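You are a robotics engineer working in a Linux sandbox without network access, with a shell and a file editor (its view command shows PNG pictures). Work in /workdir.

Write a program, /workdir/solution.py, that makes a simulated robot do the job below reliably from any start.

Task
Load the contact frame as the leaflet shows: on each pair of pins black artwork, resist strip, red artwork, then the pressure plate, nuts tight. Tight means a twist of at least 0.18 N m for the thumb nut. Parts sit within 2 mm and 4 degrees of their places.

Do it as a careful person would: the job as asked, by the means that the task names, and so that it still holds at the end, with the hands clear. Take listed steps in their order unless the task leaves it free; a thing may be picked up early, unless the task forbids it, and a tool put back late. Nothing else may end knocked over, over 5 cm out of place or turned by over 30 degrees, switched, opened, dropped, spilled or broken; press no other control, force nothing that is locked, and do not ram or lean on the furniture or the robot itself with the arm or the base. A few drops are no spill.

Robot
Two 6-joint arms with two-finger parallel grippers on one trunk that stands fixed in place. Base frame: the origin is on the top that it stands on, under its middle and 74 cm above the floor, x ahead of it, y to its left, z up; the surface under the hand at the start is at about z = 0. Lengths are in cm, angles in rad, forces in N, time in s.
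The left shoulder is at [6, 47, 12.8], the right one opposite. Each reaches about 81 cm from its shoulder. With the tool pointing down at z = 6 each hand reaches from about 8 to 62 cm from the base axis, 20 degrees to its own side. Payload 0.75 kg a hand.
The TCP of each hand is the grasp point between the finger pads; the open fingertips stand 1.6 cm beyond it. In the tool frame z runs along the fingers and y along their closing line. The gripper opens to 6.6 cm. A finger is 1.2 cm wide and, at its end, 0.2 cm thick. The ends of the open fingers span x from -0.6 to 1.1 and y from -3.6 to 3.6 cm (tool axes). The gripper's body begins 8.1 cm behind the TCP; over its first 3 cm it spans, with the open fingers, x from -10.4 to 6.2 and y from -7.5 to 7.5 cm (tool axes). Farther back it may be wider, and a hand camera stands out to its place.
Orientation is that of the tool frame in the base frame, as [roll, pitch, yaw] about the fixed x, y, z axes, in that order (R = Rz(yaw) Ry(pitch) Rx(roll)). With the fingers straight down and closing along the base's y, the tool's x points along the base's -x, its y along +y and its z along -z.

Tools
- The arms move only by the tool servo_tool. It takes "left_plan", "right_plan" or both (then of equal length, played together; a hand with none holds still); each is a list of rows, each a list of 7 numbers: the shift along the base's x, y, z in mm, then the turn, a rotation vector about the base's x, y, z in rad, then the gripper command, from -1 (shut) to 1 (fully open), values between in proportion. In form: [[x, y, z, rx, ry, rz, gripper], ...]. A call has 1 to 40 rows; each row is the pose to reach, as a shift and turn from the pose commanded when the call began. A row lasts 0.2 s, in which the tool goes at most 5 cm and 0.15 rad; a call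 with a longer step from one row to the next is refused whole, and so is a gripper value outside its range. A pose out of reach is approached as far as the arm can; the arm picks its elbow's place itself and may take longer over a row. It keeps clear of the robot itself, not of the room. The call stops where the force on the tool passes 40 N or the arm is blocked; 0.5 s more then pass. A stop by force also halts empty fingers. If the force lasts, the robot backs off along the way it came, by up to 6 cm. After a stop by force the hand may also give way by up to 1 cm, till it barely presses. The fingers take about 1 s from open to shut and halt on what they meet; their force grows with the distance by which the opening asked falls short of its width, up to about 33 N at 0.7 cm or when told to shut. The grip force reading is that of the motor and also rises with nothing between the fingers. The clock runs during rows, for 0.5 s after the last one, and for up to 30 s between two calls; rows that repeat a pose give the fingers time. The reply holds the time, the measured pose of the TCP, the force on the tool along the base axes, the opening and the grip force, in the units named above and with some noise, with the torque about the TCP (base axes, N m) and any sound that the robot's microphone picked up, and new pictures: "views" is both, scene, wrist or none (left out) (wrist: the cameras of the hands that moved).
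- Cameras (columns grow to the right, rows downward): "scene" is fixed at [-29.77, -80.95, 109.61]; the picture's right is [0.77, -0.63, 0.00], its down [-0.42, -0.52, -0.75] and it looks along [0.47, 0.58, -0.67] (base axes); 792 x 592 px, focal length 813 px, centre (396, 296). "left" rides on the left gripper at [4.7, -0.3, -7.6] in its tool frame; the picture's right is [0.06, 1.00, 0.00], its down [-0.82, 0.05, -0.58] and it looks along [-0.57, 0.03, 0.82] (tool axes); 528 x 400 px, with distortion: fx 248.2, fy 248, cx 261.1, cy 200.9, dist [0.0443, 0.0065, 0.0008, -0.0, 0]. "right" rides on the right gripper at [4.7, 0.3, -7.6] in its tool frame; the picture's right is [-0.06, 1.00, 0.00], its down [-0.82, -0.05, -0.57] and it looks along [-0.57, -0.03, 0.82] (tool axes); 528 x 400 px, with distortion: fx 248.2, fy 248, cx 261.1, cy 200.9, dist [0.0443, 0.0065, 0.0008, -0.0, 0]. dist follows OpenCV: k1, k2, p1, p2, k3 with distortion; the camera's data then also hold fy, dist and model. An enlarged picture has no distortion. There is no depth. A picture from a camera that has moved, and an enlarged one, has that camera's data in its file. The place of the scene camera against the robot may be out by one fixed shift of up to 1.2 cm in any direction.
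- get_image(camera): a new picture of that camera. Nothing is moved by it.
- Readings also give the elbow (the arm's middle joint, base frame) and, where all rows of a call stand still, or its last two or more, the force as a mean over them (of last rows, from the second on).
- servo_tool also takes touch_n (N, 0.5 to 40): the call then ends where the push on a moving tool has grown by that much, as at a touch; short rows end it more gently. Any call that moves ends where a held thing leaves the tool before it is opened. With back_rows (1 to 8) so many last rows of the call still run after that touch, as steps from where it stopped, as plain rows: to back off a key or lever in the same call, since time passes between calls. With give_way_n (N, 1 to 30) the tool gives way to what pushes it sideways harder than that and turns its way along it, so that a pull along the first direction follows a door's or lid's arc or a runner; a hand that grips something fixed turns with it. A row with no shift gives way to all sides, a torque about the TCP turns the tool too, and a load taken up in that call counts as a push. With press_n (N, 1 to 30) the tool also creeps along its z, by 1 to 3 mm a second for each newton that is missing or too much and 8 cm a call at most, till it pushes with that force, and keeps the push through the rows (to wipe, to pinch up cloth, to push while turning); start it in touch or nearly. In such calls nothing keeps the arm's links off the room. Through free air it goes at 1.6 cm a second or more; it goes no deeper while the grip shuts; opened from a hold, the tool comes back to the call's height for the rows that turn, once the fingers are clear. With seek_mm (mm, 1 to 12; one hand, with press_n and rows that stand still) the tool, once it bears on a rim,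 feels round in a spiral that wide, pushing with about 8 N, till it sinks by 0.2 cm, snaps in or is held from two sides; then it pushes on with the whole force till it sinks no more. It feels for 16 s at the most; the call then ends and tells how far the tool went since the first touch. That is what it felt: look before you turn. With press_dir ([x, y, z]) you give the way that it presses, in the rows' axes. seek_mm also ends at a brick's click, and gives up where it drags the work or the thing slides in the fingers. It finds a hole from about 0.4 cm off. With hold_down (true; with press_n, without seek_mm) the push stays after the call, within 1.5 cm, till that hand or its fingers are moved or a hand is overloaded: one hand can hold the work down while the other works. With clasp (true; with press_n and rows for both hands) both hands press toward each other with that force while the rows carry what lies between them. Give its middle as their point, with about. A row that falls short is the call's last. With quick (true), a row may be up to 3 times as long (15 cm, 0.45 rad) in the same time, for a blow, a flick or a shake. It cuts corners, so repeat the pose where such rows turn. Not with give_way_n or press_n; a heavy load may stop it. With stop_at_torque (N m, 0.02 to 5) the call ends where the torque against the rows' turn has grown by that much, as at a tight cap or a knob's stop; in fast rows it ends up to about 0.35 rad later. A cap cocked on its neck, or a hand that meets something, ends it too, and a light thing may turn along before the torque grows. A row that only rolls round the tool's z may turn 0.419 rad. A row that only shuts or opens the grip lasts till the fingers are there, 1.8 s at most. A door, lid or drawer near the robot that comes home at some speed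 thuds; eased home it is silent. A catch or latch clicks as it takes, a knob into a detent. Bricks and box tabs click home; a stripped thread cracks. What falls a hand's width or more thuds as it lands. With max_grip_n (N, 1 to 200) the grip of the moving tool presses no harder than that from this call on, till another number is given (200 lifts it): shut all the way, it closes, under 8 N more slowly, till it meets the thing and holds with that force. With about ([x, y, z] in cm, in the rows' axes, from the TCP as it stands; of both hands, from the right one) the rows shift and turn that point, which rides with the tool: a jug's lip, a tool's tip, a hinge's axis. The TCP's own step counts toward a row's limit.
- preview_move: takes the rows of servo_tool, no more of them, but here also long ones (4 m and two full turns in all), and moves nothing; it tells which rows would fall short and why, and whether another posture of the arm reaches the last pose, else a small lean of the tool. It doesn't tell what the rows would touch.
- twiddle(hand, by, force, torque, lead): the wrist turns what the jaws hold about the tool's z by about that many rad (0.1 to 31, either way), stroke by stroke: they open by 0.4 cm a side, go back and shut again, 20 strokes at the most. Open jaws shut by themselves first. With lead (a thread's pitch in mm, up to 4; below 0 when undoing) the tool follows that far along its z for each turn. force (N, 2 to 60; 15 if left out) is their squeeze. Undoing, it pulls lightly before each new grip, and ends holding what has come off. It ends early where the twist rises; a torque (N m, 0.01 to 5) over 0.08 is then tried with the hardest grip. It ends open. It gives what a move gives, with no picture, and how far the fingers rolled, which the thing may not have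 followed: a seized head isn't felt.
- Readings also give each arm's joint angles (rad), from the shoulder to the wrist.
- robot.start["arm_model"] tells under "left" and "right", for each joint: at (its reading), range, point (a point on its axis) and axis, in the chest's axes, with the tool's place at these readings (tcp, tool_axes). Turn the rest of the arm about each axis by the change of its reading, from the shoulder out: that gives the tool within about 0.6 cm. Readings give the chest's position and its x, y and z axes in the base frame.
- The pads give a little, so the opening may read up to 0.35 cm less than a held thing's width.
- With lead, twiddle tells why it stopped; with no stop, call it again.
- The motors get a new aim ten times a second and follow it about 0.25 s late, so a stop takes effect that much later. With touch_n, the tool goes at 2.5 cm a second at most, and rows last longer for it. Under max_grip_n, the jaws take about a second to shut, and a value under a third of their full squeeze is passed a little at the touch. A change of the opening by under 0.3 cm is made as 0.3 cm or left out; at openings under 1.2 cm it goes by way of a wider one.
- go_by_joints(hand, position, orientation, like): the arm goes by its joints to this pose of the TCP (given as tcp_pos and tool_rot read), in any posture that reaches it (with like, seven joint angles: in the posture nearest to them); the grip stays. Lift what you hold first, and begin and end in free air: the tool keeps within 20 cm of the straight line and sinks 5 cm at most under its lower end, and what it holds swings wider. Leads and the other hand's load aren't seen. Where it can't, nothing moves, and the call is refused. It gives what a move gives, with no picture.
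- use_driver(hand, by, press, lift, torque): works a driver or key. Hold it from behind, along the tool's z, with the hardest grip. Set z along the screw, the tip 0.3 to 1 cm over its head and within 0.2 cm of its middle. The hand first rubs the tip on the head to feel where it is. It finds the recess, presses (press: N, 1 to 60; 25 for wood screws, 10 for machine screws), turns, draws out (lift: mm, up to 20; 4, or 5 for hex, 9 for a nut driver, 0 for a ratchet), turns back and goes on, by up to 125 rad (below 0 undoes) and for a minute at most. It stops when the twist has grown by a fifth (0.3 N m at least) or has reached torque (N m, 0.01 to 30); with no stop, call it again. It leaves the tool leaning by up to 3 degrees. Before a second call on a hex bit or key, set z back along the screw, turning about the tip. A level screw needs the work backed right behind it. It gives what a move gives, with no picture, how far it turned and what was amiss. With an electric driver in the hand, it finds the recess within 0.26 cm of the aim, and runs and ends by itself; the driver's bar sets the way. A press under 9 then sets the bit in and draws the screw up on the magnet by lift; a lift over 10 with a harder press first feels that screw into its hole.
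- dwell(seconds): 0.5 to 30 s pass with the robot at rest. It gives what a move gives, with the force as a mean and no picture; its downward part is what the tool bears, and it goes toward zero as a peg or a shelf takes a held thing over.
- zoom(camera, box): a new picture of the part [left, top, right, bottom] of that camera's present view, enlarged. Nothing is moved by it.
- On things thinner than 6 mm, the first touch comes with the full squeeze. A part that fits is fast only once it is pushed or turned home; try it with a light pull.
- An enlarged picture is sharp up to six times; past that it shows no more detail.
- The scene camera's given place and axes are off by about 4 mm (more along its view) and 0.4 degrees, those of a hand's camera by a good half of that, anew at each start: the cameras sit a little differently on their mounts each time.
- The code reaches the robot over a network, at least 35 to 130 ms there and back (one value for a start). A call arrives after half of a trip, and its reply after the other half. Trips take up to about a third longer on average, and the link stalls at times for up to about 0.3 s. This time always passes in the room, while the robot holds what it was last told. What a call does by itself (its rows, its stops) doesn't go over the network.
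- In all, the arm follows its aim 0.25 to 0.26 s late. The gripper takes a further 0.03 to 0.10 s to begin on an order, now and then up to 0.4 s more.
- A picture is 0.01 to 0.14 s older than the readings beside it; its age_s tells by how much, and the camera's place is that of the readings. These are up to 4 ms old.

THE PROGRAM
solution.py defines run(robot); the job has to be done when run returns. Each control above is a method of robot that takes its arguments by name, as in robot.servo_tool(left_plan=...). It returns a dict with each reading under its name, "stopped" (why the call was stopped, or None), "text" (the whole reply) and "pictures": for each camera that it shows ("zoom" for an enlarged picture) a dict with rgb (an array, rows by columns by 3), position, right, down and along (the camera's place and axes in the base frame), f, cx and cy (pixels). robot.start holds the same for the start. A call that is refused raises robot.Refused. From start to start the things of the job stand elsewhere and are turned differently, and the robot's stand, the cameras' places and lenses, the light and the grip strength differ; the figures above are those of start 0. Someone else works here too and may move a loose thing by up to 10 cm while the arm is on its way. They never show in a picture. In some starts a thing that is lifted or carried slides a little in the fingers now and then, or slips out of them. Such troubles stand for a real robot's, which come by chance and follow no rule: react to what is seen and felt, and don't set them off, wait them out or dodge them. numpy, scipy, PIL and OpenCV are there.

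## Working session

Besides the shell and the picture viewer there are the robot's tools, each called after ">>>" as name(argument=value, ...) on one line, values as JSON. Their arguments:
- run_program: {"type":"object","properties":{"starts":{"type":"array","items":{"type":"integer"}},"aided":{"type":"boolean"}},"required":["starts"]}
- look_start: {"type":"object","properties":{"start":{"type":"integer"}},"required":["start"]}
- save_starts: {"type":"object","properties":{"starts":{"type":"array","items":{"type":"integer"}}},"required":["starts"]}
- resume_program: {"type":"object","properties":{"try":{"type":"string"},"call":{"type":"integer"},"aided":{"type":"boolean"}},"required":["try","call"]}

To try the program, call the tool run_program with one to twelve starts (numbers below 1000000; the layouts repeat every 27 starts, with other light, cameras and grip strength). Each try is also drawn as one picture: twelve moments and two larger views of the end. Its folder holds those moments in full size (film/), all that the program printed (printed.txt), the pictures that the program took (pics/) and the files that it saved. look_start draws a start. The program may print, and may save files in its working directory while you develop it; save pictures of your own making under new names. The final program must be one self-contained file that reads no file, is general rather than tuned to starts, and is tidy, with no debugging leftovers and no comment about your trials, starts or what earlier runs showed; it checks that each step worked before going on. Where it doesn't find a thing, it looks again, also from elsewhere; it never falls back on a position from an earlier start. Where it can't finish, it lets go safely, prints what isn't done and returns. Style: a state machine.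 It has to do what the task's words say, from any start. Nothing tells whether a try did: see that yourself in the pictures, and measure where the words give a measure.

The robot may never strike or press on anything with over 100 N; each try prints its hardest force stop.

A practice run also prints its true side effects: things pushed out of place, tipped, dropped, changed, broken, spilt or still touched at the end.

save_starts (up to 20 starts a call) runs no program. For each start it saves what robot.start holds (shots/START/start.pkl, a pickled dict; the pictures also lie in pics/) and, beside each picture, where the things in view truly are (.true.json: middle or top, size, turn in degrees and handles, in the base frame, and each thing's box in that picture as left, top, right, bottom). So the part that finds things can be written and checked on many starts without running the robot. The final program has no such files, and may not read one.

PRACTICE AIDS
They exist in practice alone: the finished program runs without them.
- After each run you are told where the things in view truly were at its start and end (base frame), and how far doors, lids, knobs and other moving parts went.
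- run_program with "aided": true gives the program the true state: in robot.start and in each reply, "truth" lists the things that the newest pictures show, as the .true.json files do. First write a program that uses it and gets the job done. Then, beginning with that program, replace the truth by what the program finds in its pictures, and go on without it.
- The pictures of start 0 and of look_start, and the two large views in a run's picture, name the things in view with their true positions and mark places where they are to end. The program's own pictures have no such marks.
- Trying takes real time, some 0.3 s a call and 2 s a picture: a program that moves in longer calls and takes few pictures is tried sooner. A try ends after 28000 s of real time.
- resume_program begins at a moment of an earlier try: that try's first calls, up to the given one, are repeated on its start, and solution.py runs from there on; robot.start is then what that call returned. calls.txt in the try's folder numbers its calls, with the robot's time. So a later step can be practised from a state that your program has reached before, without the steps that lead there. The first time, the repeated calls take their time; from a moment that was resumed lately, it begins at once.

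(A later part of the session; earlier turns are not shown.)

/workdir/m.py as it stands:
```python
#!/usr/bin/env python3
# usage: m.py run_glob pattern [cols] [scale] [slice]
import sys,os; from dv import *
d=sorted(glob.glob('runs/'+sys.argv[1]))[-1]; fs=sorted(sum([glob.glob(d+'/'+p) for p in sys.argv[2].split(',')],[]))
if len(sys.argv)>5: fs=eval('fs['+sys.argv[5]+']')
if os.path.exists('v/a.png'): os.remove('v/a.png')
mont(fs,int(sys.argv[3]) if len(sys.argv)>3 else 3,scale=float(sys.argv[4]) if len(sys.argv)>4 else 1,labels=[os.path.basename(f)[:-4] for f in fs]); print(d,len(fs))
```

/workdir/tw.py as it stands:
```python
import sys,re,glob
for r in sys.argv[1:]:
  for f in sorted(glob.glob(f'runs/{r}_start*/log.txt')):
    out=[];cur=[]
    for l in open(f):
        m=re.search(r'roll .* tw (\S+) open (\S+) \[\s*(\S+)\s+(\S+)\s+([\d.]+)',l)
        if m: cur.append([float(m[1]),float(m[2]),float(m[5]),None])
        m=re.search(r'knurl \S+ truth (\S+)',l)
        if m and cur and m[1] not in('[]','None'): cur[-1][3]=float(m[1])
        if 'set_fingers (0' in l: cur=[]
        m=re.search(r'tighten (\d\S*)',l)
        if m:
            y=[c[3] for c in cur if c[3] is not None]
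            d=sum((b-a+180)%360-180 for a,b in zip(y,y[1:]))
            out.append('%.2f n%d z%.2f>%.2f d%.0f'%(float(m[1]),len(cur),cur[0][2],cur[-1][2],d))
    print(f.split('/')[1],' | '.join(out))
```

>>> run_program(starts=[112,113,114,115,116,117,118,119,120,121,122,123], aided=true)

```text
start 112: the program ran to its end; ended at 1051 s after 887 calls; force stops 0; side effects: none; picture: runs/081_start112/film.png
truly, at the start (base frame, cm): register pin middle [20.2, 48.8, 2.1], turned 103.0 degrees; register pin middle [21.1, 44.9, 2.1], turned 103.0 degrees; register pin middle [21.9, 41.0, 2.1], turned 103.0 degrees; register pin middle [22.8, 37.1, 2.1], turned 103.0 degrees; bottom artwork middle [35.9, 40.6, 1.6], turned 10.0 degrees; resist strip middle [51.7, 43.4, 1.5], turned 10.0 degrees; top artwork middle [43.8, 42.0, 1.6], turned 10.0 degrees; bottom artwork middle [41.1, -4.9, 1.6], turned 2.0 degrees; resist strip middle [33.1, -5.2, 1.5], turned 2.0 degrees; top artwork middle [49.1, -4.5, 1.6], turned 2.0 degrees; pressure plate middle [47.5, 18.6, 1.7], turned -86.0 degrees; thumb nut middle [17.3, 12.4, 0.8], turned 166.0 degrees; thumb nut middle [26.2, -16.1, 0.8], turned 107.0 degrees; leaflet middle [59.9, -51.0, 13.3], turned -90.0 degrees; spacer sleeve middle [42.5, -33.0, 1.6], turned 90.0 degrees; spacer sleeve middle [36.5, -33.0, 1.6], turned 90.0 degrees
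truly, at the end (base frame, cm): register pin middle [25.4, 14.0, 2.9], turned 40.0 degrees; register pin middle [36.6, 14.0, 2.9], turned 56.0 degrees; register pin middle [25.4, 24.0, 2.9], turned 79.0 degrees; register pin middle [36.6, 24.0, 2.9], turned 127.0 degrees; bottom artwork middle [31.0, 23.9, 2.5], turned 90.0 degrees; resist strip middle [31.0, 24.0, 2.8], turned -90.0 degrees; top artwork middle [31.0, 23.9, 3.0], turned 90.0 degrees; bottom artwork middle [31.0, 13.9, 2.6], turned -90.0 degrees; resist strip middle [31.0, 14.0, 2.8], turned -91.0 degrees; top artwork middle [30.9, 14.0, 3.0], turned -90.0 degrees; pressure plate middle [30.9, 19.0, 4.9], turned 90.0 degrees; thumb nut middle [31.0, 9.0, 4.8], turned -169.0 degrees; thumb nut middle [31.0, 29.0, 4.8], turned -100.0 degrees; artwork rest middle [43.8, 42.0, 0.7], turned -80.0 degrees; register pin holder middle [21.6, 42.5, 0.7], turned -78.0 degrees; spacer sleeve middle [30.5, -33.0, 1.6], turned 90.0 degrees
The contact frame is loaded and its nuts are tight.
cpu 53 [np.float64(0.32), np.float64(0.34)]

start 113: the program ran to its end; ended at 1176 s after 916 calls; force stops 0; side effects: none; picture: runs/081_start113/film.png
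truly, at the start (base frame, cm): register pin middle [14.8, 35.0, 2.1], turned 60.0 degrees; register pin middle [12.8, 31.5, 2.1], turned 60.0 degrees; register pin middle [10.7, 28.1, 2.1], turned 60.0 degrees; register pin middle [8.7, 24.6, 2.1], turned 60.0 degrees; bottom artwork middle [40.6, 40.1, 1.6], turned -3.0 degrees; resist strip middle [56.6, 39.4, 1.5], turned -3.0 degrees; top artwork middle [48.6, 39.8, 1.6], turned -3.0 degrees; bottom artwork middle [35.4, -4.0, 1.6], turned -13.0 degrees; resist strip middle [27.6, -2.3, 1.5], turned -13.0 degrees; top artwork middle [43.2, -5.8, 1.6], turned -13.0 degrees; pressure plate middle [46.1, 17.1, 1.7], turned -85.0 degrees; thumb nut middle [19.1, -8.7, 0.8], turned -65.0 degrees; thumb nut middle [18.5, 17.3, 0.8], turned -60.0 degrees; leaflet middle [59.9, -51.0, 13.3], turned -90.0 degrees; spacer sleeve middle [42.5, -33.0, 1.6], turned 90.0 degrees; spacer sleeve middle [36.5, -33.0, 1.6], turned 90.0 degrees
truly, at the end (base frame, cm): register pin middle [25.7, 14.1, 2.9], turned 55.0 degrees; register pin middle [36.9, 13.8, 2.9], turned 78.0 degrees; register pin middle [25.9, 24.1, 2.9], turned 55.0 degrees; register pin middle [37.1, 23.8, 2.9], turned 10.0 degrees; bottom artwork middle [31.5, 23.9, 2.5], turned 89.0 degrees; resist strip middle [31.5, 23.9, 2.8], turned -91.0 degrees; top artwork middle [31.4, 23.9, 3.0], turned 89.0 degrees; resist strip middle [31.3, 14.0, 2.8], turned -91.0 degrees; top artwork middle [31.3, 14.0, 3.0], turned -91.0 degrees; pressure plate middle [31.4, 18.9, 4.9], turned 89.0 degrees; thumb nut middle [31.6, 29.0, 4.8], turned 129.0 degrees; thumb nut middle [31.2, 9.0, 4.8], turned -38.0 degrees; spacer sleeve middle [30.5, -33.0, 1.6], turned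 90.0 degrees; spacer sleeve middle [36.5, -33.0, 1.6], turned 90.0 degrees; spacer sleeve middle [42.5, -33.0, 1.6], turned 90.0 degrees; bellows cup middle [30.5, -27.5, 2.0], turned -90.0 degrees
The contact frame is loaded and its nuts are tight.
cpu 53 [np.float64(0.39), np.float64(0.33)]

start 114: the program ran to its end; ended at 1237 s after 980 calls; force stops 0; side effects: none; picture: runs/081_start114/film.png
truly, at the start (base frame, cm): register pin middle [17.0, 37.3, 2.1], turned 99.0 degrees; register pin middle [17.6, 33.4, 2.1], turned 99.0 degrees; register pin middle [18.2, 29.4, 2.1], turned 99.0 degrees; register pin middle [18.8, 25.4, 2.1], turned 99.0 degrees; bottom artwork middle [33.4, 41.2, 1.6], turned 8.0 degrees; resist strip middle [49.2, 43.3, 1.5], turned 8.0 degrees; top artwork middle [41.3, 42.3, 1.6], turned 8.0 degrees; bottom artwork middle [42.9, -4.7, 1.6], turned -9.0 degrees; resist strip middle [35.0, -3.4, 1.5], turned -9.0 degrees; top artwork middle [50.8, -6.0, 1.6], turned -9.0 degrees; pressure plate middle [47.3, 19.4, 1.7], turned -83.0 degrees; thumb nut middle [19.7, -2.2, 0.8], turned 83.0 degrees; thumb nut middle [36.5, -15.8, 0.8], turned 133.0 degrees; leaflet middle [59.9, -51.0, 13.3], turned -90.0 degrees; spacer sleeve middle [42.5, -33.0, 1.6], turned 90.0 degrees; spacer sleeve middle [36.5, -33.0, 1.6], turned 90.0 degrees
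truly, at the end (base frame, cm): register pin middle [25.3, 14.1, 2.9], turned 78.0 degrees; register pin middle [36.5, 14.0, 2.9], turned 137.0 degrees; register pin middle [25.3, 24.1, 2.9], turned 146.0 degrees; register pin middle [36.5, 24.0, 2.9], turned 146.0 degrees; bottom artwork middle [31.0, 24.0, 2.5], turned -91.0 degrees; resist strip middle [31.0, 24.0, 2.8], turned 90.0 degrees; top artwork middle [30.9, 24.1, 3.0], turned -91.0 degrees; resist strip middle [30.8, 14.0, 2.8], turned -90.0 degrees; top artwork middle [30.8, 14.1, 3.0], turned -91.0 degrees; pressure plate middle [30.8, 19.1, 4.9], turned 90.0 degrees; thumb nut middle [30.8, 9.0, 4.8], turned 147.0 degrees; thumb nut middle [31.0, 29.0, 4.8], turned 48.0 degrees; artwork rest middle [41.3, 42.3, 0.7], turned -82.0 degrees; spacer sleeve middle [30.5, -33.0, 1.6], turned 90.0 degrees; spacer sleeve middle [36.5, -33.0, 1.6], turned 90.0 degrees; spacer sleeve middle [42.5, -33.0, 1.6], turned 90.0 degrees
The contact frame is loaded and its nuts are tight.
cpu 69 [np.float64(0.26), np.float64(0.33)]

start 115: the program ran to its end; ended at 1180 s after 985 calls; force stops 0; side effects: none; picture: runs/081_start115/film.png
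truly, at the start (base frame, cm): register pin middle [23.6, 50.7, 2.1], turned 87.0 degrees; register pin middle [23.4, 46.7, 2.1], turned 87.0 degrees; register pin middle [23.2, 42.7, 2.1], turned 87.0 degrees; register pin middle [23.0, 38.7, 2.1], turned 87.0 degrees; bottom artwork middle [32.6, 40.2, 1.6], turned 8.0 degrees; resist strip middle [48.4, 42.5, 1.5], turned 8.0 degrees; top artwork middle [40.5, 41.4, 1.6], turned 8.0 degrees; bottom artwork middle [35.6, -8.5, 1.6], turned 4.0 degrees; resist strip middle [27.6, -9.0, 1.5], turned 4.0 degrees; top artwork middle [43.6, -8.0, 1.6], turned 4.0 degrees; pressure plate middle [11.9, 24.1, 1.7], turned 81.0 degrees; thumb nut middle [46.3, 22.3, 0.8], turned -134.0 degrees; thumb nut middle [20.1, 0.4, 0.8], turned -176.0 degrees; leaflet middle [59.9, -51.0, 13.3], turned -90.0 degrees; spacer sleeve middle [42.5, -33.0, 1.6], turned 90.0 degrees; spacer sleeve middle [36.5, -33.0, 1.6], turned 90.0 degrees
truly, at the end (base frame, cm): register pin middle [25.4, 24.1, 2.9], turned 11.0 degrees; register pin middle [25.4, 14.0, 2.9], turned 34.0 degrees; register pin middle [36.6, 14.0, 2.9], turned 56.0 degrees; register pin middle [36.6, 24.0, 2.9], turned 79.0 degrees; bottom artwork middle [31.0, 24.1, 2.5], turned -90.0 degrees; resist strip middle [31.1, 24.1, 2.8], turned 90.0 degrees; top artwork middle [31.0, 24.0, 3.0], turned 90.0 degrees; bottom artwork middle [31.0, 14.1, 2.6], turned 90.0 degrees; resist strip middle [31.0, 14.1, 2.8], turned -90.0 degrees; top artwork middle [30.9, 14.0, 3.0], turned -90.0 degrees; pressure plate middle [30.9, 19.1, 4.9], turned 90.0 degrees; thumb nut middle [31.0, 29.0, 4.8], turned 115.0 degrees; thumb nut middle [31.0, 9.0, 4.8], turned -146.0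 degrees; artwork rest middle [40.5, 41.4, 0.7], turned -82.0 degrees; register pin holder middle [23.3, 44.7, 0.7], turned -92.0 degrees; spacer sleeve middle [30.5, -33.0, 1.6], turned 90.0 degrees
PICK: the pressure plate is not seen at [10.6 23.7  0. ]
The contact frame is loaded and its nuts are tight.
cpu 58 [np.float64(0.26), np.float64(0.25)]

start 116: the program ran to its end; ended at 1100 s after 867 calls; force stops 0; side effects: none; picture: runs/081_start116/film.png
truly, at the start (base frame, cm): register pin middle [18.6, 39.1, 2.1], turned 58.0 degrees; register pin middle [16.5, 35.7, 2.1], turned 58.0 degrees; register pin middle [14.4, 32.3, 2.1], turned 58.0 degrees; register pin middle [12.3, 28.9, 2.1], turned 58.0 degrees; bottom artwork middle [41.8, 41.5, 1.6], turned -1.0 degrees; resist strip middle [57.8, 41.3, 1.5], turned -1.0 degrees; top artwork middle [49.8, 41.4, 1.6], turned -1.0 degrees; bottom artwork middle [40.5, -4.5, 1.6], turned 0.0 degrees; resist strip middle [32.5, -4.5, 1.5], turned 0.0 degrees; top artwork middle [48.5, -4.5, 1.6], turned 0.0 degrees; pressure plate middle [48.1, 20.4, 1.7], turned -89.0 degrees; thumb nut middle [14.7, 11.4, 0.8], turned -53.0 degrees; thumb nut middle [40.5, -14.8, 0.8], turned -136.0 degrees; leaflet middle [59.9, -51.0, 13.3], turned -90.0 degrees; spacer sleeve middle [42.5, -33.0, 1.6], turned 90.0 degrees; spacer sleeve middle [36.5, -33.0, 1.6], turned 90.0 degrees
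truly, at the end (base frame, cm): register pin middle [25.4, 14.0, 2.9], turned 34.0 degrees; register pin middle [36.6, 14.0, 2.9], turned 44.0 degrees; register pin middle [25.4, 24.0, 2.9], turned 56.0 degrees; register pin middle [36.6, 24.0, 2.9], turned 56.0 degrees; bottom artwork middle [31.0, 24.0, 2.5], turned 90.0 degrees; resist strip middle [31.0, 24.0, 2.8], turned -90.0 degrees; top artwork middle [31.1, 24.0, 3.0], turned 90.0 degrees; bottom artwork middle [31.0, 14.1, 2.6], turned -90.0 degrees; resist strip middle [31.0, 14.1, 2.8], turned -90.0 degrees; top artwork middle [31.0, 14.0, 3.0], turned -90.0 degrees; pressure plate middle [30.9, 19.0, 4.9], turned 90.0 degrees; thumb nut middle [31.0, 9.0, 4.8], turned -27.0 degrees; thumb nut middle [31.0, 29.0, 4.8], turned 175.0 degrees; spacer sleeve middle [30.5, -33.0, 1.6], turned 90.0 degrees; spacer sleeve middle [36.5, -33.0, 1.6], turned 90.0 degrees; spacer sleeve middle [24.5, -33.0, 1.6], turned 90.0 degrees
PICK: the resist strip has left the fingers
The contact frame is loaded and its nuts are tight.
cpu 62 [np.float64(0.29), np.float64(0.28)]

start 117: the program ran to its end; ended at 1200 s after 968 calls; force stops 0; side effects: none; picture: runs/081_start117/film.png
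truly, at the start (base frame, cm): register pin middle [25.0, 50.9, 2.1], turned 77.0 degrees; register pin middle [24.1, 47.0, 2.1], turned 77.0 degrees; register pin middle [23.2, 43.1, 2.1], turned 77.0 degrees; register pin middle [22.3, 39.2, 2.1], turned 77.0 degrees; bottom artwork middle [34.3, 44.6, 1.6], turned 5.0 degrees; resist strip middle [50.3, 45.9, 1.5], turned 5.0 degrees; top artwork middle [42.3, 45.2, 1.6], turned 5.0 degrees; bottom artwork middle [45.5, -7.5, 1.6], turned -10.0 degrees; resist strip middle [37.7, -6.1, 1.5], turned -10.0 degrees; top artwork middle [53.4, -8.9, 1.6], turned -10.0 degrees; pressure plate middle [47.8, 19.6, 1.7], turned -90.0 degrees; thumb nut middle [13.8, 15.2, 0.8], turned 44.0 degrees; thumb nut middle [24.5, -0.1, 0.8], turned -151.0 degrees; leaflet middle [59.9, -51.0, 13.3], turned -90.0 degrees; spacer sleeve middle [42.5, -33.0, 1.6], turned 90.0 degrees; spacer sleeve middle [36.5, -33.0, 1.6], turned 90.0 degrees
truly, at the end (base frame, cm): register pin middle [36.6, 24.0, 2.9], turned 28.0 degrees; register pin middle [25.4, 24.0, 2.9], turned 33.0 degrees; register pin middle [25.4, 14.0, 2.9], turned 34.0 degrees; register pin middle [36.6, 14.0, 2.9], turned 56.0 degrees; bottom artwork middle [31.0, 24.0, 2.5], turned 90.0 degrees; resist strip middle [31.0, 24.0, 2.8], turned -90.0 degrees; top artwork middle [31.0, 23.9, 3.0], turned 90.0 degrees; bottom artwork middle [31.0, 13.9, 2.6], turned -90.0 degrees; resist strip middle [31.0, 13.9, 2.8], turned -90.0 degrees; top artwork middle [30.9, 14.0, 3.0], turned 90.0 degrees; pressure plate middle [30.9, 19.0, 4.9], turned 90.0 degrees; thumb nut middle [31.0, 29.0, 4.8], turned -25.0 degrees; thumb nut middle [31.0, 9.0, 4.8], turned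 -145.0 degrees; register pin holder middle [23.5, 45.1, 0.7], turned -104.0 degrees; artwork rest middle [42.3, 45.2, 0.7], turned -85.0 degrees; spacer sleeve middle [36.5, -33.0, 1.6], turned 90.0 degrees
The contact frame is loaded and its nuts are tight.
cpu 61 [np.float64(0.31), np.float64(0.33)]

start 118: the program ran to its end; ended at 1250 s after 1005 calls; force stops 0; side effects: none; picture: runs/081_start118/film.png
truly, at the start (base frame, cm): register pin middle [17.9, 40.8, 2.1], turned 76.0 degrees; register pin middle [16.9, 37.0, 2.1], turned 76.0 degrees; register pin middle [16.0, 33.1, 2.1], turned 76.0 degrees; register pin middle [15.0, 29.2, 2.1], turned 76.0 degrees; bottom artwork middle [32.2, 42.5, 1.6], turned 6.0 degrees; resist strip middle [48.1, 44.1, 1.5], turned 6.0 degrees; top artwork middle [40.2, 43.3, 1.6], turned 6.0 degrees; bottom artwork middle [38.3, -4.4, 1.6], turned -10.0 degrees; resist strip middle [30.4, -2.9, 1.5], turned -10.0 degrees; top artwork middle [46.2, -5.8, 1.6], turned -10.0 degrees; pressure plate middle [46.5, 19.7, 1.7], turned -96.0 degrees; thumb nut middle [10.0, 16.2, 0.8], turned -85.0 degrees; thumb nut middle [19.5, -12.2, 0.8], turned -151.0 degrees; leaflet middle [59.9, -51.0, 13.3], turned -90.0 degrees; spacer sleeve middle [42.5, -33.0, 1.6], turned 90.0 degrees; spacer sleeve middle [36.5, -33.0, 1.6], turned 90.0 degrees
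truly, at the end (base frame, cm): register pin middle [25.4, 14.0, 2.9], turned 45.0 degrees; register pin middle [36.6, 14.0, 2.9], turned 79.0 degrees; register pin middle [25.4, 24.0, 2.9], turned 94.0 degrees; register pin middle [36.6, 24.0, 2.9], turned 101.0 degrees; bottom artwork middle [31.0, 24.0, 2.5], turned -90.0 degrees; resist strip middle [31.0, 24.0, 2.8], turned 90.0 degrees; top artwork middle [30.9, 24.0, 3.0], turned 89.0 degrees; resist strip middle [31.0, 14.0, 2.8], turned -90.0 degrees; top artwork middle [31.0, 14.0, 3.0], turned -90.0 degrees; pressure plate middle [30.9, 19.0, 4.9], turned 90.0 degrees; thumb nut middle [31.0, 9.0, 4.8], turned -149.0 degrees; thumb nut middle [31.0, 29.0, 4.8], turned 30.0 degrees; artwork rest middle [40.2, 43.3, 0.7], turned -84.0 degrees; spacer sleeve middle [30.5, -33.0, 1.6], turned 90.0 degrees; spacer sleeve middle [36.5, -33.0, 1.6], turned 90.0 degrees; spacer sleeve middle [42.5, -33.0, 1.6], turned 90.0 degrees
PICK: the left hand stopped: stopped in row 1 (left hand): the held thing left the tool; the commanded pose is now the measured one
The contact frame is loaded and its nuts are tight.
cpu 56 [np.float64(0.38), np.float64(0.44)]

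start 119: the program ran to its end; ended at 1058 s after 867 calls; force stops 0; side effects: none; picture: runs/081_start119/film.png
truly, at the start (base frame, cm): register pin middle [23.2, 46.8, 2.1], turned 70.0 degrees; register pin middle [21.8, 43.1, 2.1], turned 70.0 degrees; register pin middle [20.5, 39.3, 2.1], turned 70.0 degrees; register pin middle [19.1, 35.5, 2.1], turned 70.0 degrees; bottom artwork middle [31.9, 42.0, 1.6], turned -5.0 degrees; resist strip middle [47.9, 40.6, 1.5], turned -5.0 degrees; top artwork middle [39.9, 41.3, 1.6], turned -5.0 degrees; bottom artwork middle [35.1, -3.2, 1.6], turned -9.0 degrees; resist strip middle [27.2, -1.9, 1.5], turned -9.0 degrees; top artwork middle [42.9, -4.5, 1.6], turned -9.0 degrees; pressure plate middle [46.7, 18.3, 1.7], turned -93.0 degrees; thumb nut middle [25.9, -13.4, 0.8], turned 24.0 degrees; thumb nut middle [15.8, 9.2, 0.8], turned 46.0 degrees; leaflet middle [59.9, -51.0, 13.3], turned -90.0 degrees; spacer sleeve middle [42.5, -33.0, 1.6], turned 90.0 degrees; spacer sleeve middle [36.5, -33.0, 1.6], turned 90.0 degrees
truly, at the end (base frame, cm): register pin middle [25.4, 24.0, 2.9], turned 34.0 degrees; register pin middle [25.4, 14.0, 2.9], turned 34.0 degrees; register pin middle [36.6, 14.0, 2.9], turned 56.0 degrees; register pin middle [36.6, 24.0, 2.9], turned 78.0 degrees; bottom artwork middle [30.9, 24.0, 2.5], turned -90.0 degrees; resist strip middle [31.0, 24.0, 2.8], turned 90.0 degrees; top artwork middle [31.0, 23.9, 3.0], turned -90.0 degrees; bottom artwork middle [31.0, 14.0, 2.6], turned -90.0 degrees; resist strip middle [31.0, 13.9, 2.8], turned -90.0 degrees; top artwork middle [31.0, 13.9, 3.0], turned -90.0 degrees; pressure plate middle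 [30.9, 18.9, 4.9], turned 90.0 degrees; thumb nut middle [31.0, 29.0, 4.8], turned -152.0 degrees; thumb nut middle [31.0, 9.0, 4.8], turned 60.0 degrees; artwork rest middle [39.9, 41.3, 0.7], turned -95.0 degrees; register pin holder middle [21.1, 41.2, 0.7], turned -110.0 degrees; spacer sleeve middle [30.5, -33.0, 1.6], turned 90.0 degrees
The contact frame is loaded and its nuts are tight.
cpu 57 [np.float64(0.27), np.float64(0.26)]

start 120: the program ran to its end; ended at 1140 s after 899 calls; force stops 0; side effects: none; picture: runs/081_start120/film.png
truly, at the start (base frame, cm): register pin middle [20.6, 48.9, 2.1], turned 80.0 degrees; register pin middle [19.9, 44.9, 2.1], turned 80.0 degrees; register pin middle [19.2, 41.0, 2.1], turned 80.0 degrees; register pin middle [18.5, 37.0, 2.1], turned 80.0 degrees; bottom artwork middle [32.3, 42.4, 1.6], turned 3.0 degrees; resist strip middle [48.3, 43.1, 1.5], turned 3.0 degrees; top artwork middle [40.3, 42.8, 1.6], turned 3.0 degrees; bottom artwork middle [40.3, -2.3, 1.6], turned 3.0 degrees; resist strip middle [32.3, -2.8, 1.5], turned 3.0 degrees; top artwork middle [48.3, -1.8, 1.6], turned 3.0 degrees; pressure plate middle [48.3, 21.4, 1.7], turned -89.0 degrees; thumb nut middle [18.5, -15.0, 0.8], turned -88.0 degrees; thumb nut middle [26.1, -14.1, 0.8], turned -47.0 degrees; leaflet middle [59.9, -51.0, 13.3], turned -90.0 degrees; spacer sleeve middle [42.5, -33.0, 1.6], turned 90.0 degrees; spacer sleeve middle [36.5, -33.0, 1.6], turned 90.0 degrees
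truly, at the end (base frame, cm): register pin middle [25.4, 24.0, 2.9], turned 34.0 degrees; register pin middle [25.4, 14.0, 2.9], turned -11.0 degrees; register pin middle [36.6, 14.0, 2.9], turned 56.0 degrees; register pin middle [36.6, 24.0, 2.9], turned 92.0 degrees; bottom artwork middle [31.0, 24.0, 2.5], turned -90.0 degrees; resist strip middle [31.0, 24.0, 2.8], turned 90.0 degrees; top artwork middle [31.0, 24.0, 3.0], turned 90.0 degrees; bottom artwork middle [31.0, 14.1, 2.6], turned -90.0 degrees; resist strip middle [31.0, 14.1, 2.8], turned -90.0 degrees; top artwork middle [30.9, 14.1, 3.0], turned -90.0 degrees; pressure plate middle [31.0, 19.1, 4.9], turned 90.0 degrees; thumb nut middle [31.0, 29.0, 4.8], turned 102.0 degrees; thumb nut middle [31.0, 9.0, 4.8], turned 162.0 degrees; artwork rest middle [40.3, 42.8, 0.7], turned -87.0 degrees; register pin holder middle [19.7, 42.9, 0.7], turned -100.0 degrees; spacer sleeve middle [30.5, -33.0, 1.6], turned 90.0 degrees
The contact frame is loaded and its nuts are tight.
cpu 65 [np.float64(0.31), np.float64(0.31)]

start 121: the program ran to its end; ended at 1094 s after 912 calls; force stops 0; side effects: none; picture: runs/081_start121/film.png
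truly, at the start (base frame, cm): register pin middle [21.2, 49.2, 2.1], turned 101.0 degrees; register pin middle [22.0, 45.3, 2.1], turned 101.0 degrees; register pin middle [22.7, 41.4, 2.1], turned 101.0 degrees; register pin middle [23.5, 37.4, 2.1], turned 101.0 degrees; bottom artwork middle [31.4, 43.4, 1.6], turned 3.0 degrees; resist strip middle [47.3, 44.2, 1.5], turned 3.0 degrees; top artwork middle [39.3, 43.8, 1.6], turned 3.0 degrees; bottom artwork middle [37.2, -2.2, 1.6], turned 4.0 degrees; resist strip middle [29.3, -2.7, 1.5], turned 4.0 degrees; top artwork middle [45.2, -1.6, 1.6], turned 4.0 degrees; pressure plate middle [46.6, 19.5, 1.7], turned -82.0 degrees; thumb nut middle [9.8, 10.0, 0.8], turned 17.0 degrees; thumb nut middle [26.7, -13.5, 0.8], turned -138.0 degrees; leaflet middle [59.9, -51.0, 13.3], turned -90.0 degrees; spacer sleeve middle [42.5, -33.0, 1.6], turned 90.0 degrees; spacer sleeve middle [36.5, -33.0, 1.6], turned 90.0 degrees
truly, at the end (base frame, cm): register pin middle [25.4, 14.0, 2.9], turned 34.0 degrees; register pin middle [36.6, 14.0, 2.9], turned 56.0 degrees; register pin middle [25.4, 24.0, 2.9], turned 135.0 degrees; register pin middle [36.6, 24.0, 2.9], turned 132.0 degrees; bottom artwork middle [31.0, 24.0, 2.5], turned 90.0 degrees; resist strip middle [31.0, 24.0, 2.8], turned 90.0 degrees; top artwork middle [31.0, 23.9, 3.0], turned 90.0 degrees; bottom artwork middle [31.1, 13.9, 2.6], turned -90.0 degrees; resist strip middle [31.0, 13.9, 2.8], turned -90.0 degrees; top artwork middle [31.0, 14.0, 3.0], turned -90.0 degrees; pressure plate middle [31.0, 18.9, 4.9], turned 90.0 degrees; thumb nut middle [31.0, 9.0, 4.8], turned -58.0 degrees; thumb nut middle [31.0, 29.0, 4.8], turned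 24.0 degrees; artwork rest middle [39.3, 43.8, 0.7], turned -87.0 degrees; register pin holder middle [22.2, 43.2, 0.7], turned -80.0 degrees; spacer sleeve middle [30.5, -33.0, 1.6], turned 90.0 degrees
The contact frame is loaded and its nuts are tight.
cpu 52 [np.float64(0.37), np.float64(0.33)]

start 122: the program ran to its end; ended at 1131 s after 847 calls; force stops 0; side effects: none; picture: runs/081_start122/film.png
truly, at the start (base frame, cm): register pin middle [19.3, 42.5, 2.1], turned 61.0 degrees; register pin middle [17.4, 39.0, 2.1], turned 61.0 degrees; register pin middle [15.5, 35.5, 2.1], turned 61.0 degrees; register pin middle [13.5, 32.0, 2.1], turned 61.0 degrees; bottom artwork middle [31.8, 40.9, 1.6], turned 3.0 degrees; resist strip middle [47.8, 41.8, 1.5], turned 3.0 degrees; top artwork middle [39.8, 41.4, 1.6], turned 3.0 degrees; bottom artwork middle [36.3, -3.6, 1.6], turned 3.0 degrees; resist strip middle [28.3, -4.1, 1.5], turned 3.0 degrees; top artwork middle [44.3, -3.2, 1.6], turned 3.0 degrees; pressure plate middle [46.3, 19.6, 1.7], turned -89.0 degrees; thumb nut middle [6.6, 10.9, 0.8], turned 31.0 degrees; thumb nut middle [25.4, -14.4, 0.8], turned 97.0 degrees; leaflet middle [59.9, -51.0, 13.3], turned -90.0 degrees; spacer sleeve middle [42.5, -33.0, 1.6], turned 90.0 degrees; spacer sleeve middle [36.5, -33.0, 1.6], turned 90.0 degrees
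truly, at the end (base frame, cm): register pin middle [25.4, 14.0, 2.9], turned 11.0 degrees; register pin middle [36.6, 14.0, 2.9], turned 47.0 degrees; register pin middle [25.4, 24.0, 2.9], turned 56.0 degrees; register pin middle [36.6, 24.0, 2.9], turned 89.0 degrees; bottom artwork middle [31.0, 24.1, 2.5], turned -90.0 degrees; resist strip middle [31.0, 24.1, 2.8], turned 90.0 degrees; top artwork middle [31.0, 24.0, 3.0], turned -90.0 degrees; bottom artwork middle [31.0, 14.0, 2.6], turned -90.0 degrees; resist strip middle [31.0, 13.9, 2.8], turned -90.0 degrees; top artwork middle [31.0, 13.9, 3.0], turned -90.0 degrees; pressure plate middle [31.0, 19.0, 4.9], turned 90.0 degrees; thumb nut middle [31.0, 29.0, 4.8], turned -142.0 degrees; thumb nut middle [30.9, 9.0, 4.8], turned 36.0 degrees; artwork rest middle [39.8, 41.4, 0.7], turned -87.0 degrees; spacer sleeve middle [30.5, -33.0, 1.6], turned 90.0 degrees; spacer sleeve middle [36.5, -33.0, 1.6], turned 90.0 degrees
The contact frame is loaded and its nuts are tight.
cpu 53 [np.float64(0.26), np.float64(0.39)]

start 123: the program ran to its end; ended at 1080 s after 879 calls; force stops 0; side effects: none; picture: runs/081_start123/film.png
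truly, at the start (base frame, cm): register pin middle [19.9, 49.7, 2.1], turned 107.0 degrees; register pin middle [21.1, 45.9, 2.1], turned 107.0 degrees; register pin middle [22.2, 42.0, 2.1], turned 107.0 degrees; register pin middle [23.4, 38.2, 2.1], turned 107.0 degrees; bottom artwork middle [33.5, 41.9, 1.6], turned 0.0 degrees; resist strip middle [49.5, 41.9, 1.5], turned 0.0 degrees; top artwork middle [41.5, 41.9, 1.6], turned 0.0 degrees; bottom artwork middle [32.9, -4.3, 1.6], turned -14.0 degrees; resist strip middle [25.1, -2.4, 1.5], turned -14.0 degrees; top artwork middle [40.7, -6.2, 1.6], turned -14.0 degrees; pressure plate middle [46.6, 16.0, 1.7], turned -89.0 degrees; thumb nut middle [13.3, 33.2, 0.8], turned 27.0 degrees; thumb nut middle [22.1, -15.1, 0.8], turned -92.0 degrees; leaflet middle [59.9, -51.0, 13.3], turned -90.0 degrees; spacer sleeve middle [42.5, -33.0, 1.6], turned 90.0 degrees; spacer sleeve middle [36.5, -33.0, 1.6], turned 90.0 degrees
truly, at the end (base frame, cm): register pin middle [25.4, 14.0, 2.9], turned 34.0 degrees; register pin middle [36.6, 14.0, 2.9], turned 56.0 degrees; register pin middle [25.4, 24.0, 2.9], turned 79.0 degrees; register pin middle [36.7, 24.0, 2.9], turned 146.0 degrees; bottom artwork middle [31.1, 23.9, 2.5], turned -90.0 degrees; resist strip middle [31.1, 23.9, 2.8], turned 90.0 degrees; top artwork middle [31.0, 24.0, 3.0], turned 90.0 degrees; bottom artwork middle [31.0, 13.9, 2.6], turned -90.0 degrees; resist strip middle [31.0, 13.9, 2.8], turned 90.0 degrees; top artwork middle [31.1, 13.9, 3.0], turned -90.0 degrees; pressure plate middle [31.0, 19.0, 4.9], turned 90.0 degrees; thumb nut middle [31.0, 29.0, 4.8], turned -11.0 degrees; thumb nut middle [31.0, 9.0, 4.8],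 turned 86.0 degrees; artwork rest middle [41.5, 41.9, 0.7], turned -90.0 degrees; register pin holder middle [21.5, 43.9, 0.7], turned -73.0 degrees; spacer sleeve middle [30.5, -33.0, 1.6], turned 90.0 degrees
The contact frame is loaded and its nuts are tight.
cpu 56 [np.float64(0.38), np.float64(0.32)]
```

```bash
cd /workdir; python3 tw.py 081; grep -v preview runs/081_start113/log.txt | awk '/SCREW/{f=1} f' | grep -E "SCREW|Frame|TROUBLE|REPLY|sight nut|roll |tighten" | cut -c1-130 | tail -80;  grep -E "Frame" runs/081_start113/log.txt | cut -c1-100 | awk '{ if ($0 !~ /xx/) print }' | head -70
```

```text
081_start112 0.43 n5 z4.40>4.39 d-15 | 0.37 n29 z4.42>4.33 d-119 | 0.39 n4 z4.48>4.41 d-1
081_start113 0.26 n4 z4.39>4.32 d-2 | 0.42 n6 z4.44>4.42 d-12 | 0.44 n19 z4.60>4.46 d-68 | 0.38 n3 z4.46>4.46 d-1
081_start114 0.39 n8 z4.53>4.44 d-17 | 0.31 n9 z4.60>4.46 d-25 | 0.28 n4 z4.44>4.34 d0 | 0.38 n4 z4.41>4.30 d0
081_start115 0.27 n5 z4.53>4.49 d-7 | 0.30 n4 z4.51>4.40 d-1 | 0.19 n4 z4.45>4.35 d0 | 0.20 n4 z4.54>4.42 d0 | 0.31 n9 z4.47>4.42 d-21 | 0.22 n4 z4.42>4.37 d-1 | 0.28 n4 z4.54>4.46 d0 | 0.30 n4 z4.46>4.45 d0 | 0.24 n4 z4.62>4.51 d0
081_start116 0.31 n8 z4.36>4.22 d-12 | 0.34 n8 z4.73>4.64 d-13 | 0.33 n4 z4.61>4.59 d0
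081_start117 0.21 n5 z4.28>4.19 d-2 | 0.41 n6 z4.48>4.40 d-10 | 0.28 n4 z4.59>4.49 d-1 | 0.31 n4 z4.53>4.43 d-2 | 0.36 n7 z4.49>4.44 d-16 | 0.38 n4 z4.42>4.35 d0
081_start118 0.37 n8 z4.34>4.21 d-13 | 0.30 n44 z4.53>4.42 d-194 | 0.43 n3 z4.46>4.45 d-8 | 0.49 n4 z4.51>4.46 d0
081_start119 0.36 n6 z4.44>4.42 d-12 | 0.32 n23 z4.68>4.54 d-86 | 0.31 n4 z4.58>4.52 d0
081_start120 0.39 n5 z4.46>4.33 d-1 | 0.36 n6 z4.54>4.51 d-11 | 0.36 n3 z4.55>4.51 d0
081_start121 0.36 n6 z4.52>4.42 d-9 | 0.42 n34 z4.62>4.54 d-165 | 0.38 n4 z4.30>4.21 d0
081_start122 0.43 n2 z4.56>4.55 d-3 | 0.31 n9 z4.61>4.49 d-18 | 0.44 n2 z4.54>4.52 d0
081_start123 0.22 n4 z4.48>4.39 d0 | 0.43 n4 z4.45>4.42 d-5 | 0.43 n19 z4.62>4.55 d-78 | 0.28 n4 z4.54>4.42 d-1 | 0.37 n4 z4.66>4.59 d0
[662]    sight nut at [31.1   8.27  4.16]
[665]    roll -2.24 q6 -2.24 tw 0.10 open 2.42 [31.11  8.32  4.39]
[670]    sight nut at [31.09  8.26  4.08]
[671] SCREW t=831 left  
[676]    fit d137 Frame s0.82 v0.85 d25 [-0.   -0.01 -0.05] [ 0.02 -0.01 -0.02]
[680]    sight nut at [31.53 28.24  4.69]
[685]    sight nut at [31.53 28.26  4.66]
[687]    roll -2.65 q6 -2.64 tw 0.06 open 2.42 [31.6  28.3   5.01]
[692]    sight nut at [31.54 28.26  4.6 ]
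[695]    roll -2.65 q6 -2.63 tw 0.10 open 2.42 [31.49 28.3   4.99]
[700]    sight nut at [31.54 28.27  4.49]
[704]    roll -2.65 q6 -2.63 tw 0.10 open 2.42 [31.52 28.34  4.77]
[709]    sight nut at [31.53 28.28  4.42]
[711]    roll -2.65 q6 -2.64 tw 0.08 open 2.42 [31.61 28.31  4.65]
[716]    sight nut at [31.55 28.28  4.33]
[720]    roll -2.65 q6 -2.64 tw 0.14 open 2.42 [31.59 28.3   4.77]
[725]    sight nut at [31.56 28.29  4.25]
[729]    roll -2.65 q6 -2.64 tw 0.12 open 2.42 [31.61 28.3   4.58]
[734]    sight nut at [31.56 28.28  4.18]
[740]    roll 2.55 q6 2.56 tw -0.02 open 2.42 [31.55 28.23  4.66]
[742]    roll 2.46 q6 2.47 tw 0.04 open 2.42 [31.55 28.22  4.67]
[744]    roll 2.36 q6 2.37 tw 0.04 open 2.42 [31.53 28.2   4.65]
[745]    tighten None
[746]    roll -2.65 q6 -2.64 tw 0.09 open 2.42 [31.62 28.29  4.56]
[751]    sight nut at [31.55 28.28  4.08]
[759]    roll 2.54 q6 2.55 tw 0.08 open 2.45 [31.54 28.28  4.58]
[761]    roll 2.45 q6 2.45 tw 0.11 open 2.45 [31.54 28.28  4.58]
[763]    roll 2.35 q6 2.35 tw 0.11 open 2.45 [31.56 28.26  4.58]
[764]    tighten None
[765] REPLY stopped in row 18 (left hand): the torque grew by the amount asked; the commanded pose is now the measured one []
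[765]    roll -2.65 q6 0.28 tw -0.25 open 2.42 [31.54 28.31  4.49]
[770]    sight nut at [31.55 28.3   4.02]
[778]    roll 2.56 q6 2.58 tw 0.20 open 2.48 [31.51 28.36  4.39]
[780]    roll 2.48 q6 2.50 tw 0.16 open 2.45 [31.49 28.4   4.36]
[782]    roll 2.39 q6 2.41 tw 0.12 open 2.45 [31.49 28.37  4.32]
[784]    roll 2.30 q6 2.33 tw 0.26 open 2.42 [31.52 28.34  4.32]
[785]    tighten 0.2594697601494558
[790]    sight nut at [31.5  28.33  3.98]
[796]    roll 2.38 q6 2.40 tw 0.17 open 2.45 [31.52 28.36  4.44]
[798]    roll 2.29 q6 2.32 tw 0.33 open 2.42 [31.52 28.31  4.43]
[800]    roll 2.22 q6 2.25 tw 0.33 open 2.42 [31.51 28.29  4.44]
[802]    roll 2.14 q6 2.18 tw 0.39 open 2.42 [31.52 28.29  4.4 ]
[804]    roll 2.07 q6 2.11 tw 0.40 open 2.42 [31.5  28.26  4.4 ]
[806]    roll 2.00 q6 2.04 tw 0.42 open 2.42 [31.51 28.2   4.42]
[807]    tighten 0.4232755549222424
[809] SCREW t=1082 left  
[813]    fit d149 Frame s0.82 v0.84 d25 [ 0.    0.   -0.04] [0.01 0.   0.02]
[817]    sight nut at [31.1   8.25  4.12]
[822]    sight nut at [31.1   8.26  4.08]
[829]    roll 2.56 q6 2.57 tw 0.11 open 2.48 [31.11  8.39  4.6 ]
[831]    roll 2.47 q6 2.48 tw 0.20 open 2.48 [31.11  8.39  4.59]
[833]    roll 2.38 q6 2.39 tw 0.15 open 2.48 [31.12  8.4   4.59]
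[835]    roll 2.28 q6 2.30 tw 0.25 open 2.48 [31.12  8.39  4.58]
[837]    roll 2.20 q6 2.21 tw 0.17 open 2.48 [31.13  8.38  4.59]
[839]    roll 2.11 q6 2.12 tw 0.17 open 2.48 [31.13  8.39  4.56]
[841]    roll 2.02 q6 2.03 tw 0.11 open 2.45 [31.17  8.41  4.5 ]
[843]    roll 1.92 q6 1.94 tw 0.24 open 2.42 [31.2   8.4   4.46]
[845]    roll 1.83 q6 1.85 tw 0.26 open 2.42 [31.21  8.4   4.47]
[847]    roll 1.75 q6 1.78 tw 0.30 open 2.42 [31.21  8.42  4.45]
[849]    roll 1.67 q6 1.70 tw 0.33 open 2.42 [31.22  8.43  4.47]
[851]    roll 1.59 q6 1.62 tw 0.32 open 2.42 [31.23  8.42  4.46]
[853]    roll 1.51 q6 1.54 tw 0.36 open 2.42 [31.24  8.43  4.45]
[855]    roll 1.44 q6 1.46 tw 0.35 open 2.42 [31.25  8.4   4.45]
[857]    roll 1.36 q6 1.39 tw 0.36 open 2.42 [31.26  8.38  4.45]
[859]    roll 1.28 q6 1.32 tw 0.33 open 2.42 [31.27  8.36  4.44]
[861]    roll 1.21 q6 1.24 tw 0.38 open 2.42 [31.27  8.36  4.45]
[863]    roll 1.14 q6 1.17 tw 0.39 open 2.42 [31.27  8.33  4.45]
[865]    roll 1.07 q6 1.10 tw 0.44 open 2.42 [31.28  8.32  4.46]
[866]    tighten 0.44067499796869297
[868] SCREW t=1128 left  
[873]    fit d152 Frame s0.82 v0.86 d25 [-0.02 -0.01 -0.05] [ 0.02 -0.01 -0.1 ]
[877]    sight nut at [31.54 28.27  4.1 ]
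[882]    sight nut at [31.53 28.31  4.  ]
[889]    roll 2.56 q6 2.59 tw 0.35 open 2.42 [31.54 28.25  4.46]
[891]    roll 2.49 q6 2.53 tw 0.38 open 2.45 [31.58 28.19  4.48]
[893]    roll 2.42 q6 2.45 tw 0.35 open 2.45 [31.58 28.1   4.46]
[894]    tighten 0.38262613994675787
[901]    fit d155 Frame s0.81 v0.85 d25 [-0.01 -0.01 -0.05] [ 0.01 -0.03 -0.1 ]
[910]    sight nut at [31.06  8.36  4.09]
[915]    sight nut at [31.51 28.33  4.03]
[7]    fit d001 Frame s0.96 v0.95 d32 [-0.  0.  0.] [ 0.  0. -0.]
[11]    fit d002 Frame s0.96 v0.66 d18 [ 0. -0.  0.] [-0. -0.  0.]
[16]    fit d003 Frame s0.98 v0.72 d17 [-0.  0.  0.] [0. 0. 0.]
[22]    fit d004 Frame s0.96 v0.70 d18 [ 0.11 -0.02  0.01] [0.15 0.15 0.01]
[27]    fit d005 Frame s0.96 v0.61 d18 [-0.    0.02 -0.03] [ 0.06 -0.06 -0.05]
[31]    fit d006 Frame s0.97 v0.61 d18 [-0.01  0.01 -0.02] [ 0.05 -0.06 -0.  ]
[36]    fit d007 Frame s0.95 v0.64 d18 [-0.03  0.02 -0.03] [ 0.05 -0.06  0.01]
[42]    fit d008 Frame s0.97 v0.64 d18 [ 0.01 -0.03  0.03] [-0.08  0.03 -0.04]
[47]    fit d009 Frame s0.96 v0.68 d18 [-0.01 -0.   -0.02] [ 0.12 -0.05 -0.02]
[51]    fit d010 Frame s0.97 v0.69 d18 [ 0.02 -0.01 -0.  ] [-0.02  0.14  0.01]
[100]    fit d015 Frame s0.99 v0.39 d21 [0.01 0.   0.01] [-0.02  0.01 -0.07]
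[104]    fit d017 Frame s0.99 v0.16 d17 [-0.01  0.01  0.02] [ 0.   -0.01  0.09]
[136]    fit d023 Frame s0.94 v0.40 d21 [-0.    0.01 -0.01] [ 0.04 -0.01 -0.02]
[140]    fit d025 Frame s0.88 v0.23 d16 [ 0.01 -0.02  0.  ] [ 0.05 -0.01  0.01]
[172]    fit d031 Frame s0.91 v0.33 d22 [ 0.01  0.   -0.  ] [-0.02 -0.02  0.03]
[176]    fit d033 Frame s0.93 v0.27 d18 [-0.03 -0.03  0.06] [-0.05 -0.05 -0.04]
[211]    fit d039 Frame s0.88 v0.52 d21 [0.03 0.01 0.02] [-0.01  0.02 -0.01]
[215]    fit d041 Frame s0.95 v0.17 d17 [-0.02  0.01 -0.03] [-0.02 -0.01 -0.06]
[228]    fit d043 Frame s0.95 v0.17 d17 [-0.01 -0.01 -0.02] [-0.03  0.    0.02]
[239]    fit d045 Frame s0.94 v0.17 d17 [ 0.01  0.02 -0.03] [-0.03 -0.   -0.07]
[269]    fit d051 Frame s0.90 v0.23 d21 [-0.01  0.   -0.  ] [-0.   -0.02  0.19]
[272]    fit d053 Frame s0.93 v0.20 d16 [ 0.03 -0.01  0.01] [-0.02 -0.01  0.02]
[304]    fit d060 Frame s0.89 v0.18 d21 [-0.    0.   -0.01] [ 0.02  0.01 -0.02]
[307]    fit d062 Frame s0.90 v0.07 d16 [ 0.01 -0.06  0.05] [ 0.03  0.04 -0.03]
[348]    fit d070 Frame s0.84 v0.21 d21 [ 0.35 -0.04 -0.02] [-0.06  0.01 -1.  ]
[351]    fit d072 Frame s0.95 v0.05 d15 [-0.03 -0.01 -0.04] [ 0.03  0.03 -0.1 ]
[381]    fit d079 Frame s0.89 v0.25 d21 [ 0.05  0.07 -0.02] [-0.01  0.06  0.19]
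[384]    fit d081 Frame s0.97 v0.08 d16 [-0.02  0.    0.01] [-0.    0.   -0.07]
[422]    fit d088 Frame s0.85 v0.20 d21 [-0.05  0.   -0.01] [-0.01 -0.01 -0.01]
[425]    fit d090 Frame s0.95 v0.08 d15 [ 0.03 -0.   -0.  ] [ 0.01  0.01 -0.1 ]
[459]    fit d097 Frame s0.82 v0.25 d21 [ 0.02  0.01 -0.05] [-0.02 -0.   -0.08]
[462]    fit d099 Frame s0.97 v0.06 d16 [ 0.01 -0.02  0.02] [0.02 0.02 0.2 ]
[492]    fit d106 Frame s0.76 v0.38 d23 [-0.02 -0.02 -0.02] [ 0.02 -0.01 -0.25]
[495]    fit d108 Frame s0.79 v0.33 d18 [-0.02  0.06 -0.02] [-0.01  0.02  0.14]
[536]    fit d115 Frame s0.87 v0.29 d22 [-0.    0.01 -0.02] [-0.01  0.01 -0.13]
[540]    fit d117 Frame s0.86 v0.24 d17 [ 0.04 -0.02  0.  ] [-0.03  0.04 -0.02]
[577]    fit d123 Frame s0.81 v0.45 d25 [-0.07  0.02 -0.03] [ 0.   -0.04  0.03]
[581]    fit d125 Frame s0.79 v0.43 d20 [ 0.01 -0.02  0.02] [ 0.04 -0.06 -0.18]
[593]    fit d127 Frame s0.77 v0.85 d25 [ 0.01 -0.02 -0.05] [-0.01  0.01  0.05]
[676]    fit d137 Frame s0.82 v0.85 d25 [-0.   -0.01 -0.05] [ 0.02 -0.01 -0.02]
[813]    fit d149 Frame s0.82 v0.84 d25 [ 0.    0.   -0.04] [0.01 0.   0.02]
[873]    fit d152 Frame s0.82 v0.86 d25 [-0.02 -0.01 -0.05] [ 0.02 -0.01 -0.1 ]
[901]    fit d155 Frame s0.81 v0.85 d25 [-0.01 -0.01 -0.05] [ 0.01 -0.03 -0.1 ]
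```

```bash
cd /workdir && grep -v preview runs/081_start113/log.txt | awk -F'[][]' '$2>=300 && $2<=349' | cut -c1-170
```

```text
[300]    first_allowed left n2 k0 cost1.0 tips[28.9 23.4  2.6] head-0 lean20
[304]    fit d059 Strip s0.72 v0.90 d10 [ 0.07 -0.01  0.  ] [ 1.57  0.58 -0.24]
[304]    fit d060 Frame s0.89 v0.18 d21 [-0.    0.   -0.01] [ 0.02  0.01 -0.02]
[307]    fit d061 Strip s0.74 v0.90 d10 [ 0.01 -0.01  0.  ] [ 0.52 -0.2   0.13]
[307]    fit d062 Frame s0.90 v0.07 d16 [ 0.01 -0.06  0.05] [ 0.03  0.04 -0.03]
[308]    settle miss 0.05 0.03
[309]    dip 0.73 mark[[5.47, 5.03, 3.97], [-5.73, 5.03, 4.14]]
[311]    fit d063 Strip s0.72 v0.74 d10 [ 1.03 -0.01 -0.04] [ 0.91 -0.87  0.13]
[314]    set_fingers (6.2, None) -> 6.23 tips[29.77 23.33  2.66]
[315] CHECK t=362 left ('black artwork', (0, 5.0, 2.4)) 
[317]    fit d064 Strip s0.89 v1.00 d14 [ 0.4   0.01 -0.2 ] [-0.84 -0.95 -1.2 ]
[317]    sees_seated NO
[318]    first_allowed left n24 k0 cost0.0 tips[31.3 22.5 10.3] head-60 lean15
[322]    fit d065 Strip s0.68 v0.95 d18 [ 0.06 -0.03 -0.4 ] [ 0.24 -0.94 -1.03]
[322] FIND_PART t=368 left ('resist strip', (0, -5.0, 2.6999999999999997)) 
[322] PICK t=368 left ('resist strip', (0, -5.0, 2.6999999999999997)) resist strip(27.6,-2.9,1.40|77)
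[323]    first_allowed left n10 k0 cost1.6 tips[28.  -1.   0.7] head-100 lean20
[326]    fit d066 Strip s1.00 v1.00 d18 [-0.01 -0.01  0.02] [ 0.44  0.18 -0.01]
[329]    fit d067 Strip s0.99 v1.00 d11 [ 0.   -0.    0.07] [0.24 0.26 0.  ]
[329]    settle miss 0.12 0.01
[337]    settle miss 0.07 0.25
[337]       go [-0.05 -0.11  0.28] dq[  1.3   0.8 -11.2   0.6   9.5  -5.3] lead[-5.1  1.3  1.3 -0.8 -7.6  9.1] q[ 1.25  0.92  0.82 -0.29  1.64 -0.46]
[337]       go [-0.03 -0.15  0.31] dq[ 1.1 -5.4 -1.5  0.9 -1.1 -1.4] lead[ -4.9 -43.7  -8.5  -2.3   2.9   5.2] q[ 1.25  0.92  0.83 -0.29  1.63 -0.46]
[337]       go [ 0.06 -0.01  0.27] dq[-1.4 -1.3 -7.   0.6  7.6 -0.4] lead[-2.5  3.4 -2.9 -5.6  1.5  4.2] q[ 1.25  0.92  0.83 -0.29  1.64 -0.46]
[337]       go [ 0.07 -0.03  0.23] dq[-0.4 -1.  -5.7 -2.   5.3 -7.9] lead[ 3.6  3.2 -4.2 -3.  -3.5 10. ] q[ 1.25  0.92  0.83 -0.29  1.63 -0.46]
[337]       go [ 0.07 -0.03  0.25] dq[-0.  -1.4 -5.4 -2.6  5.  -8.8] lead[ 1.5  3.6 -4.5  2.4 -3.2 12.6] q[ 1.25  0.92  0.83 -0.29  1.63 -0.46]
[337]       go [ 0.07 -0.03  0.25] dq[-0.  -1.4 -5.4 -2.6  5.  -8.8] lead[ 1.5  3.6 -4.5  2.4 -3.2 12.6] q[ 1.25  0.92  0.83 -0.29  1.63 -0.46]
[337]       go [ 0.06 -0.04  0.25] dq[-0.1 -1.6 -5.4 -2.   4.8 -8.7] lead[ 1.6  3.7 -4.5  1.8 -2.9 12.5] q[ 1.25  0.92  0.83 -0.29  1.63 -0.46]
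[337]       go [ 0.05 -0.05  0.25] dq[ 0.3 -1.5 -5.4 -2.3  4.8 -8.6] lead[ 1.1  3.7 -4.5  2.1 -3.  12.3] q[ 1.25  0.92  0.83 -0.29  1.63 -0.46]
[338]    set_fingers (0, 15.0) -> 4.9 tips[27.99 -1.08  0.92]
[343]    fit d068 Strip s0.97 v0.91 d10 [-0.01 -0.02  0.  ] [0.13 0.02 0.94]
[343] PLACE t=387 left ('resist strip', (0, -5.0, 2.6999999999999997)) 
[344]    first_allowed left n2 k0 cost0.5 tips[32.9 13.2  3. ] head-178 lean20
[348]    fit d069 Strip s0.95 v0.89 d10 [-0.    0.01 -0.01] [ 3.36 -0.77 -0.14]
[348]    fit d070 Frame s0.84 v0.21 d21 [ 0.35 -0.04 -0.02] [-0.06  0.01 -1.  ]
```

```bash
cd /workdir && python3 m.py '081_start113' 'd061*,d063*,d064*,d065*' 2 1.2
```

```text
runs/081_start113 4
```

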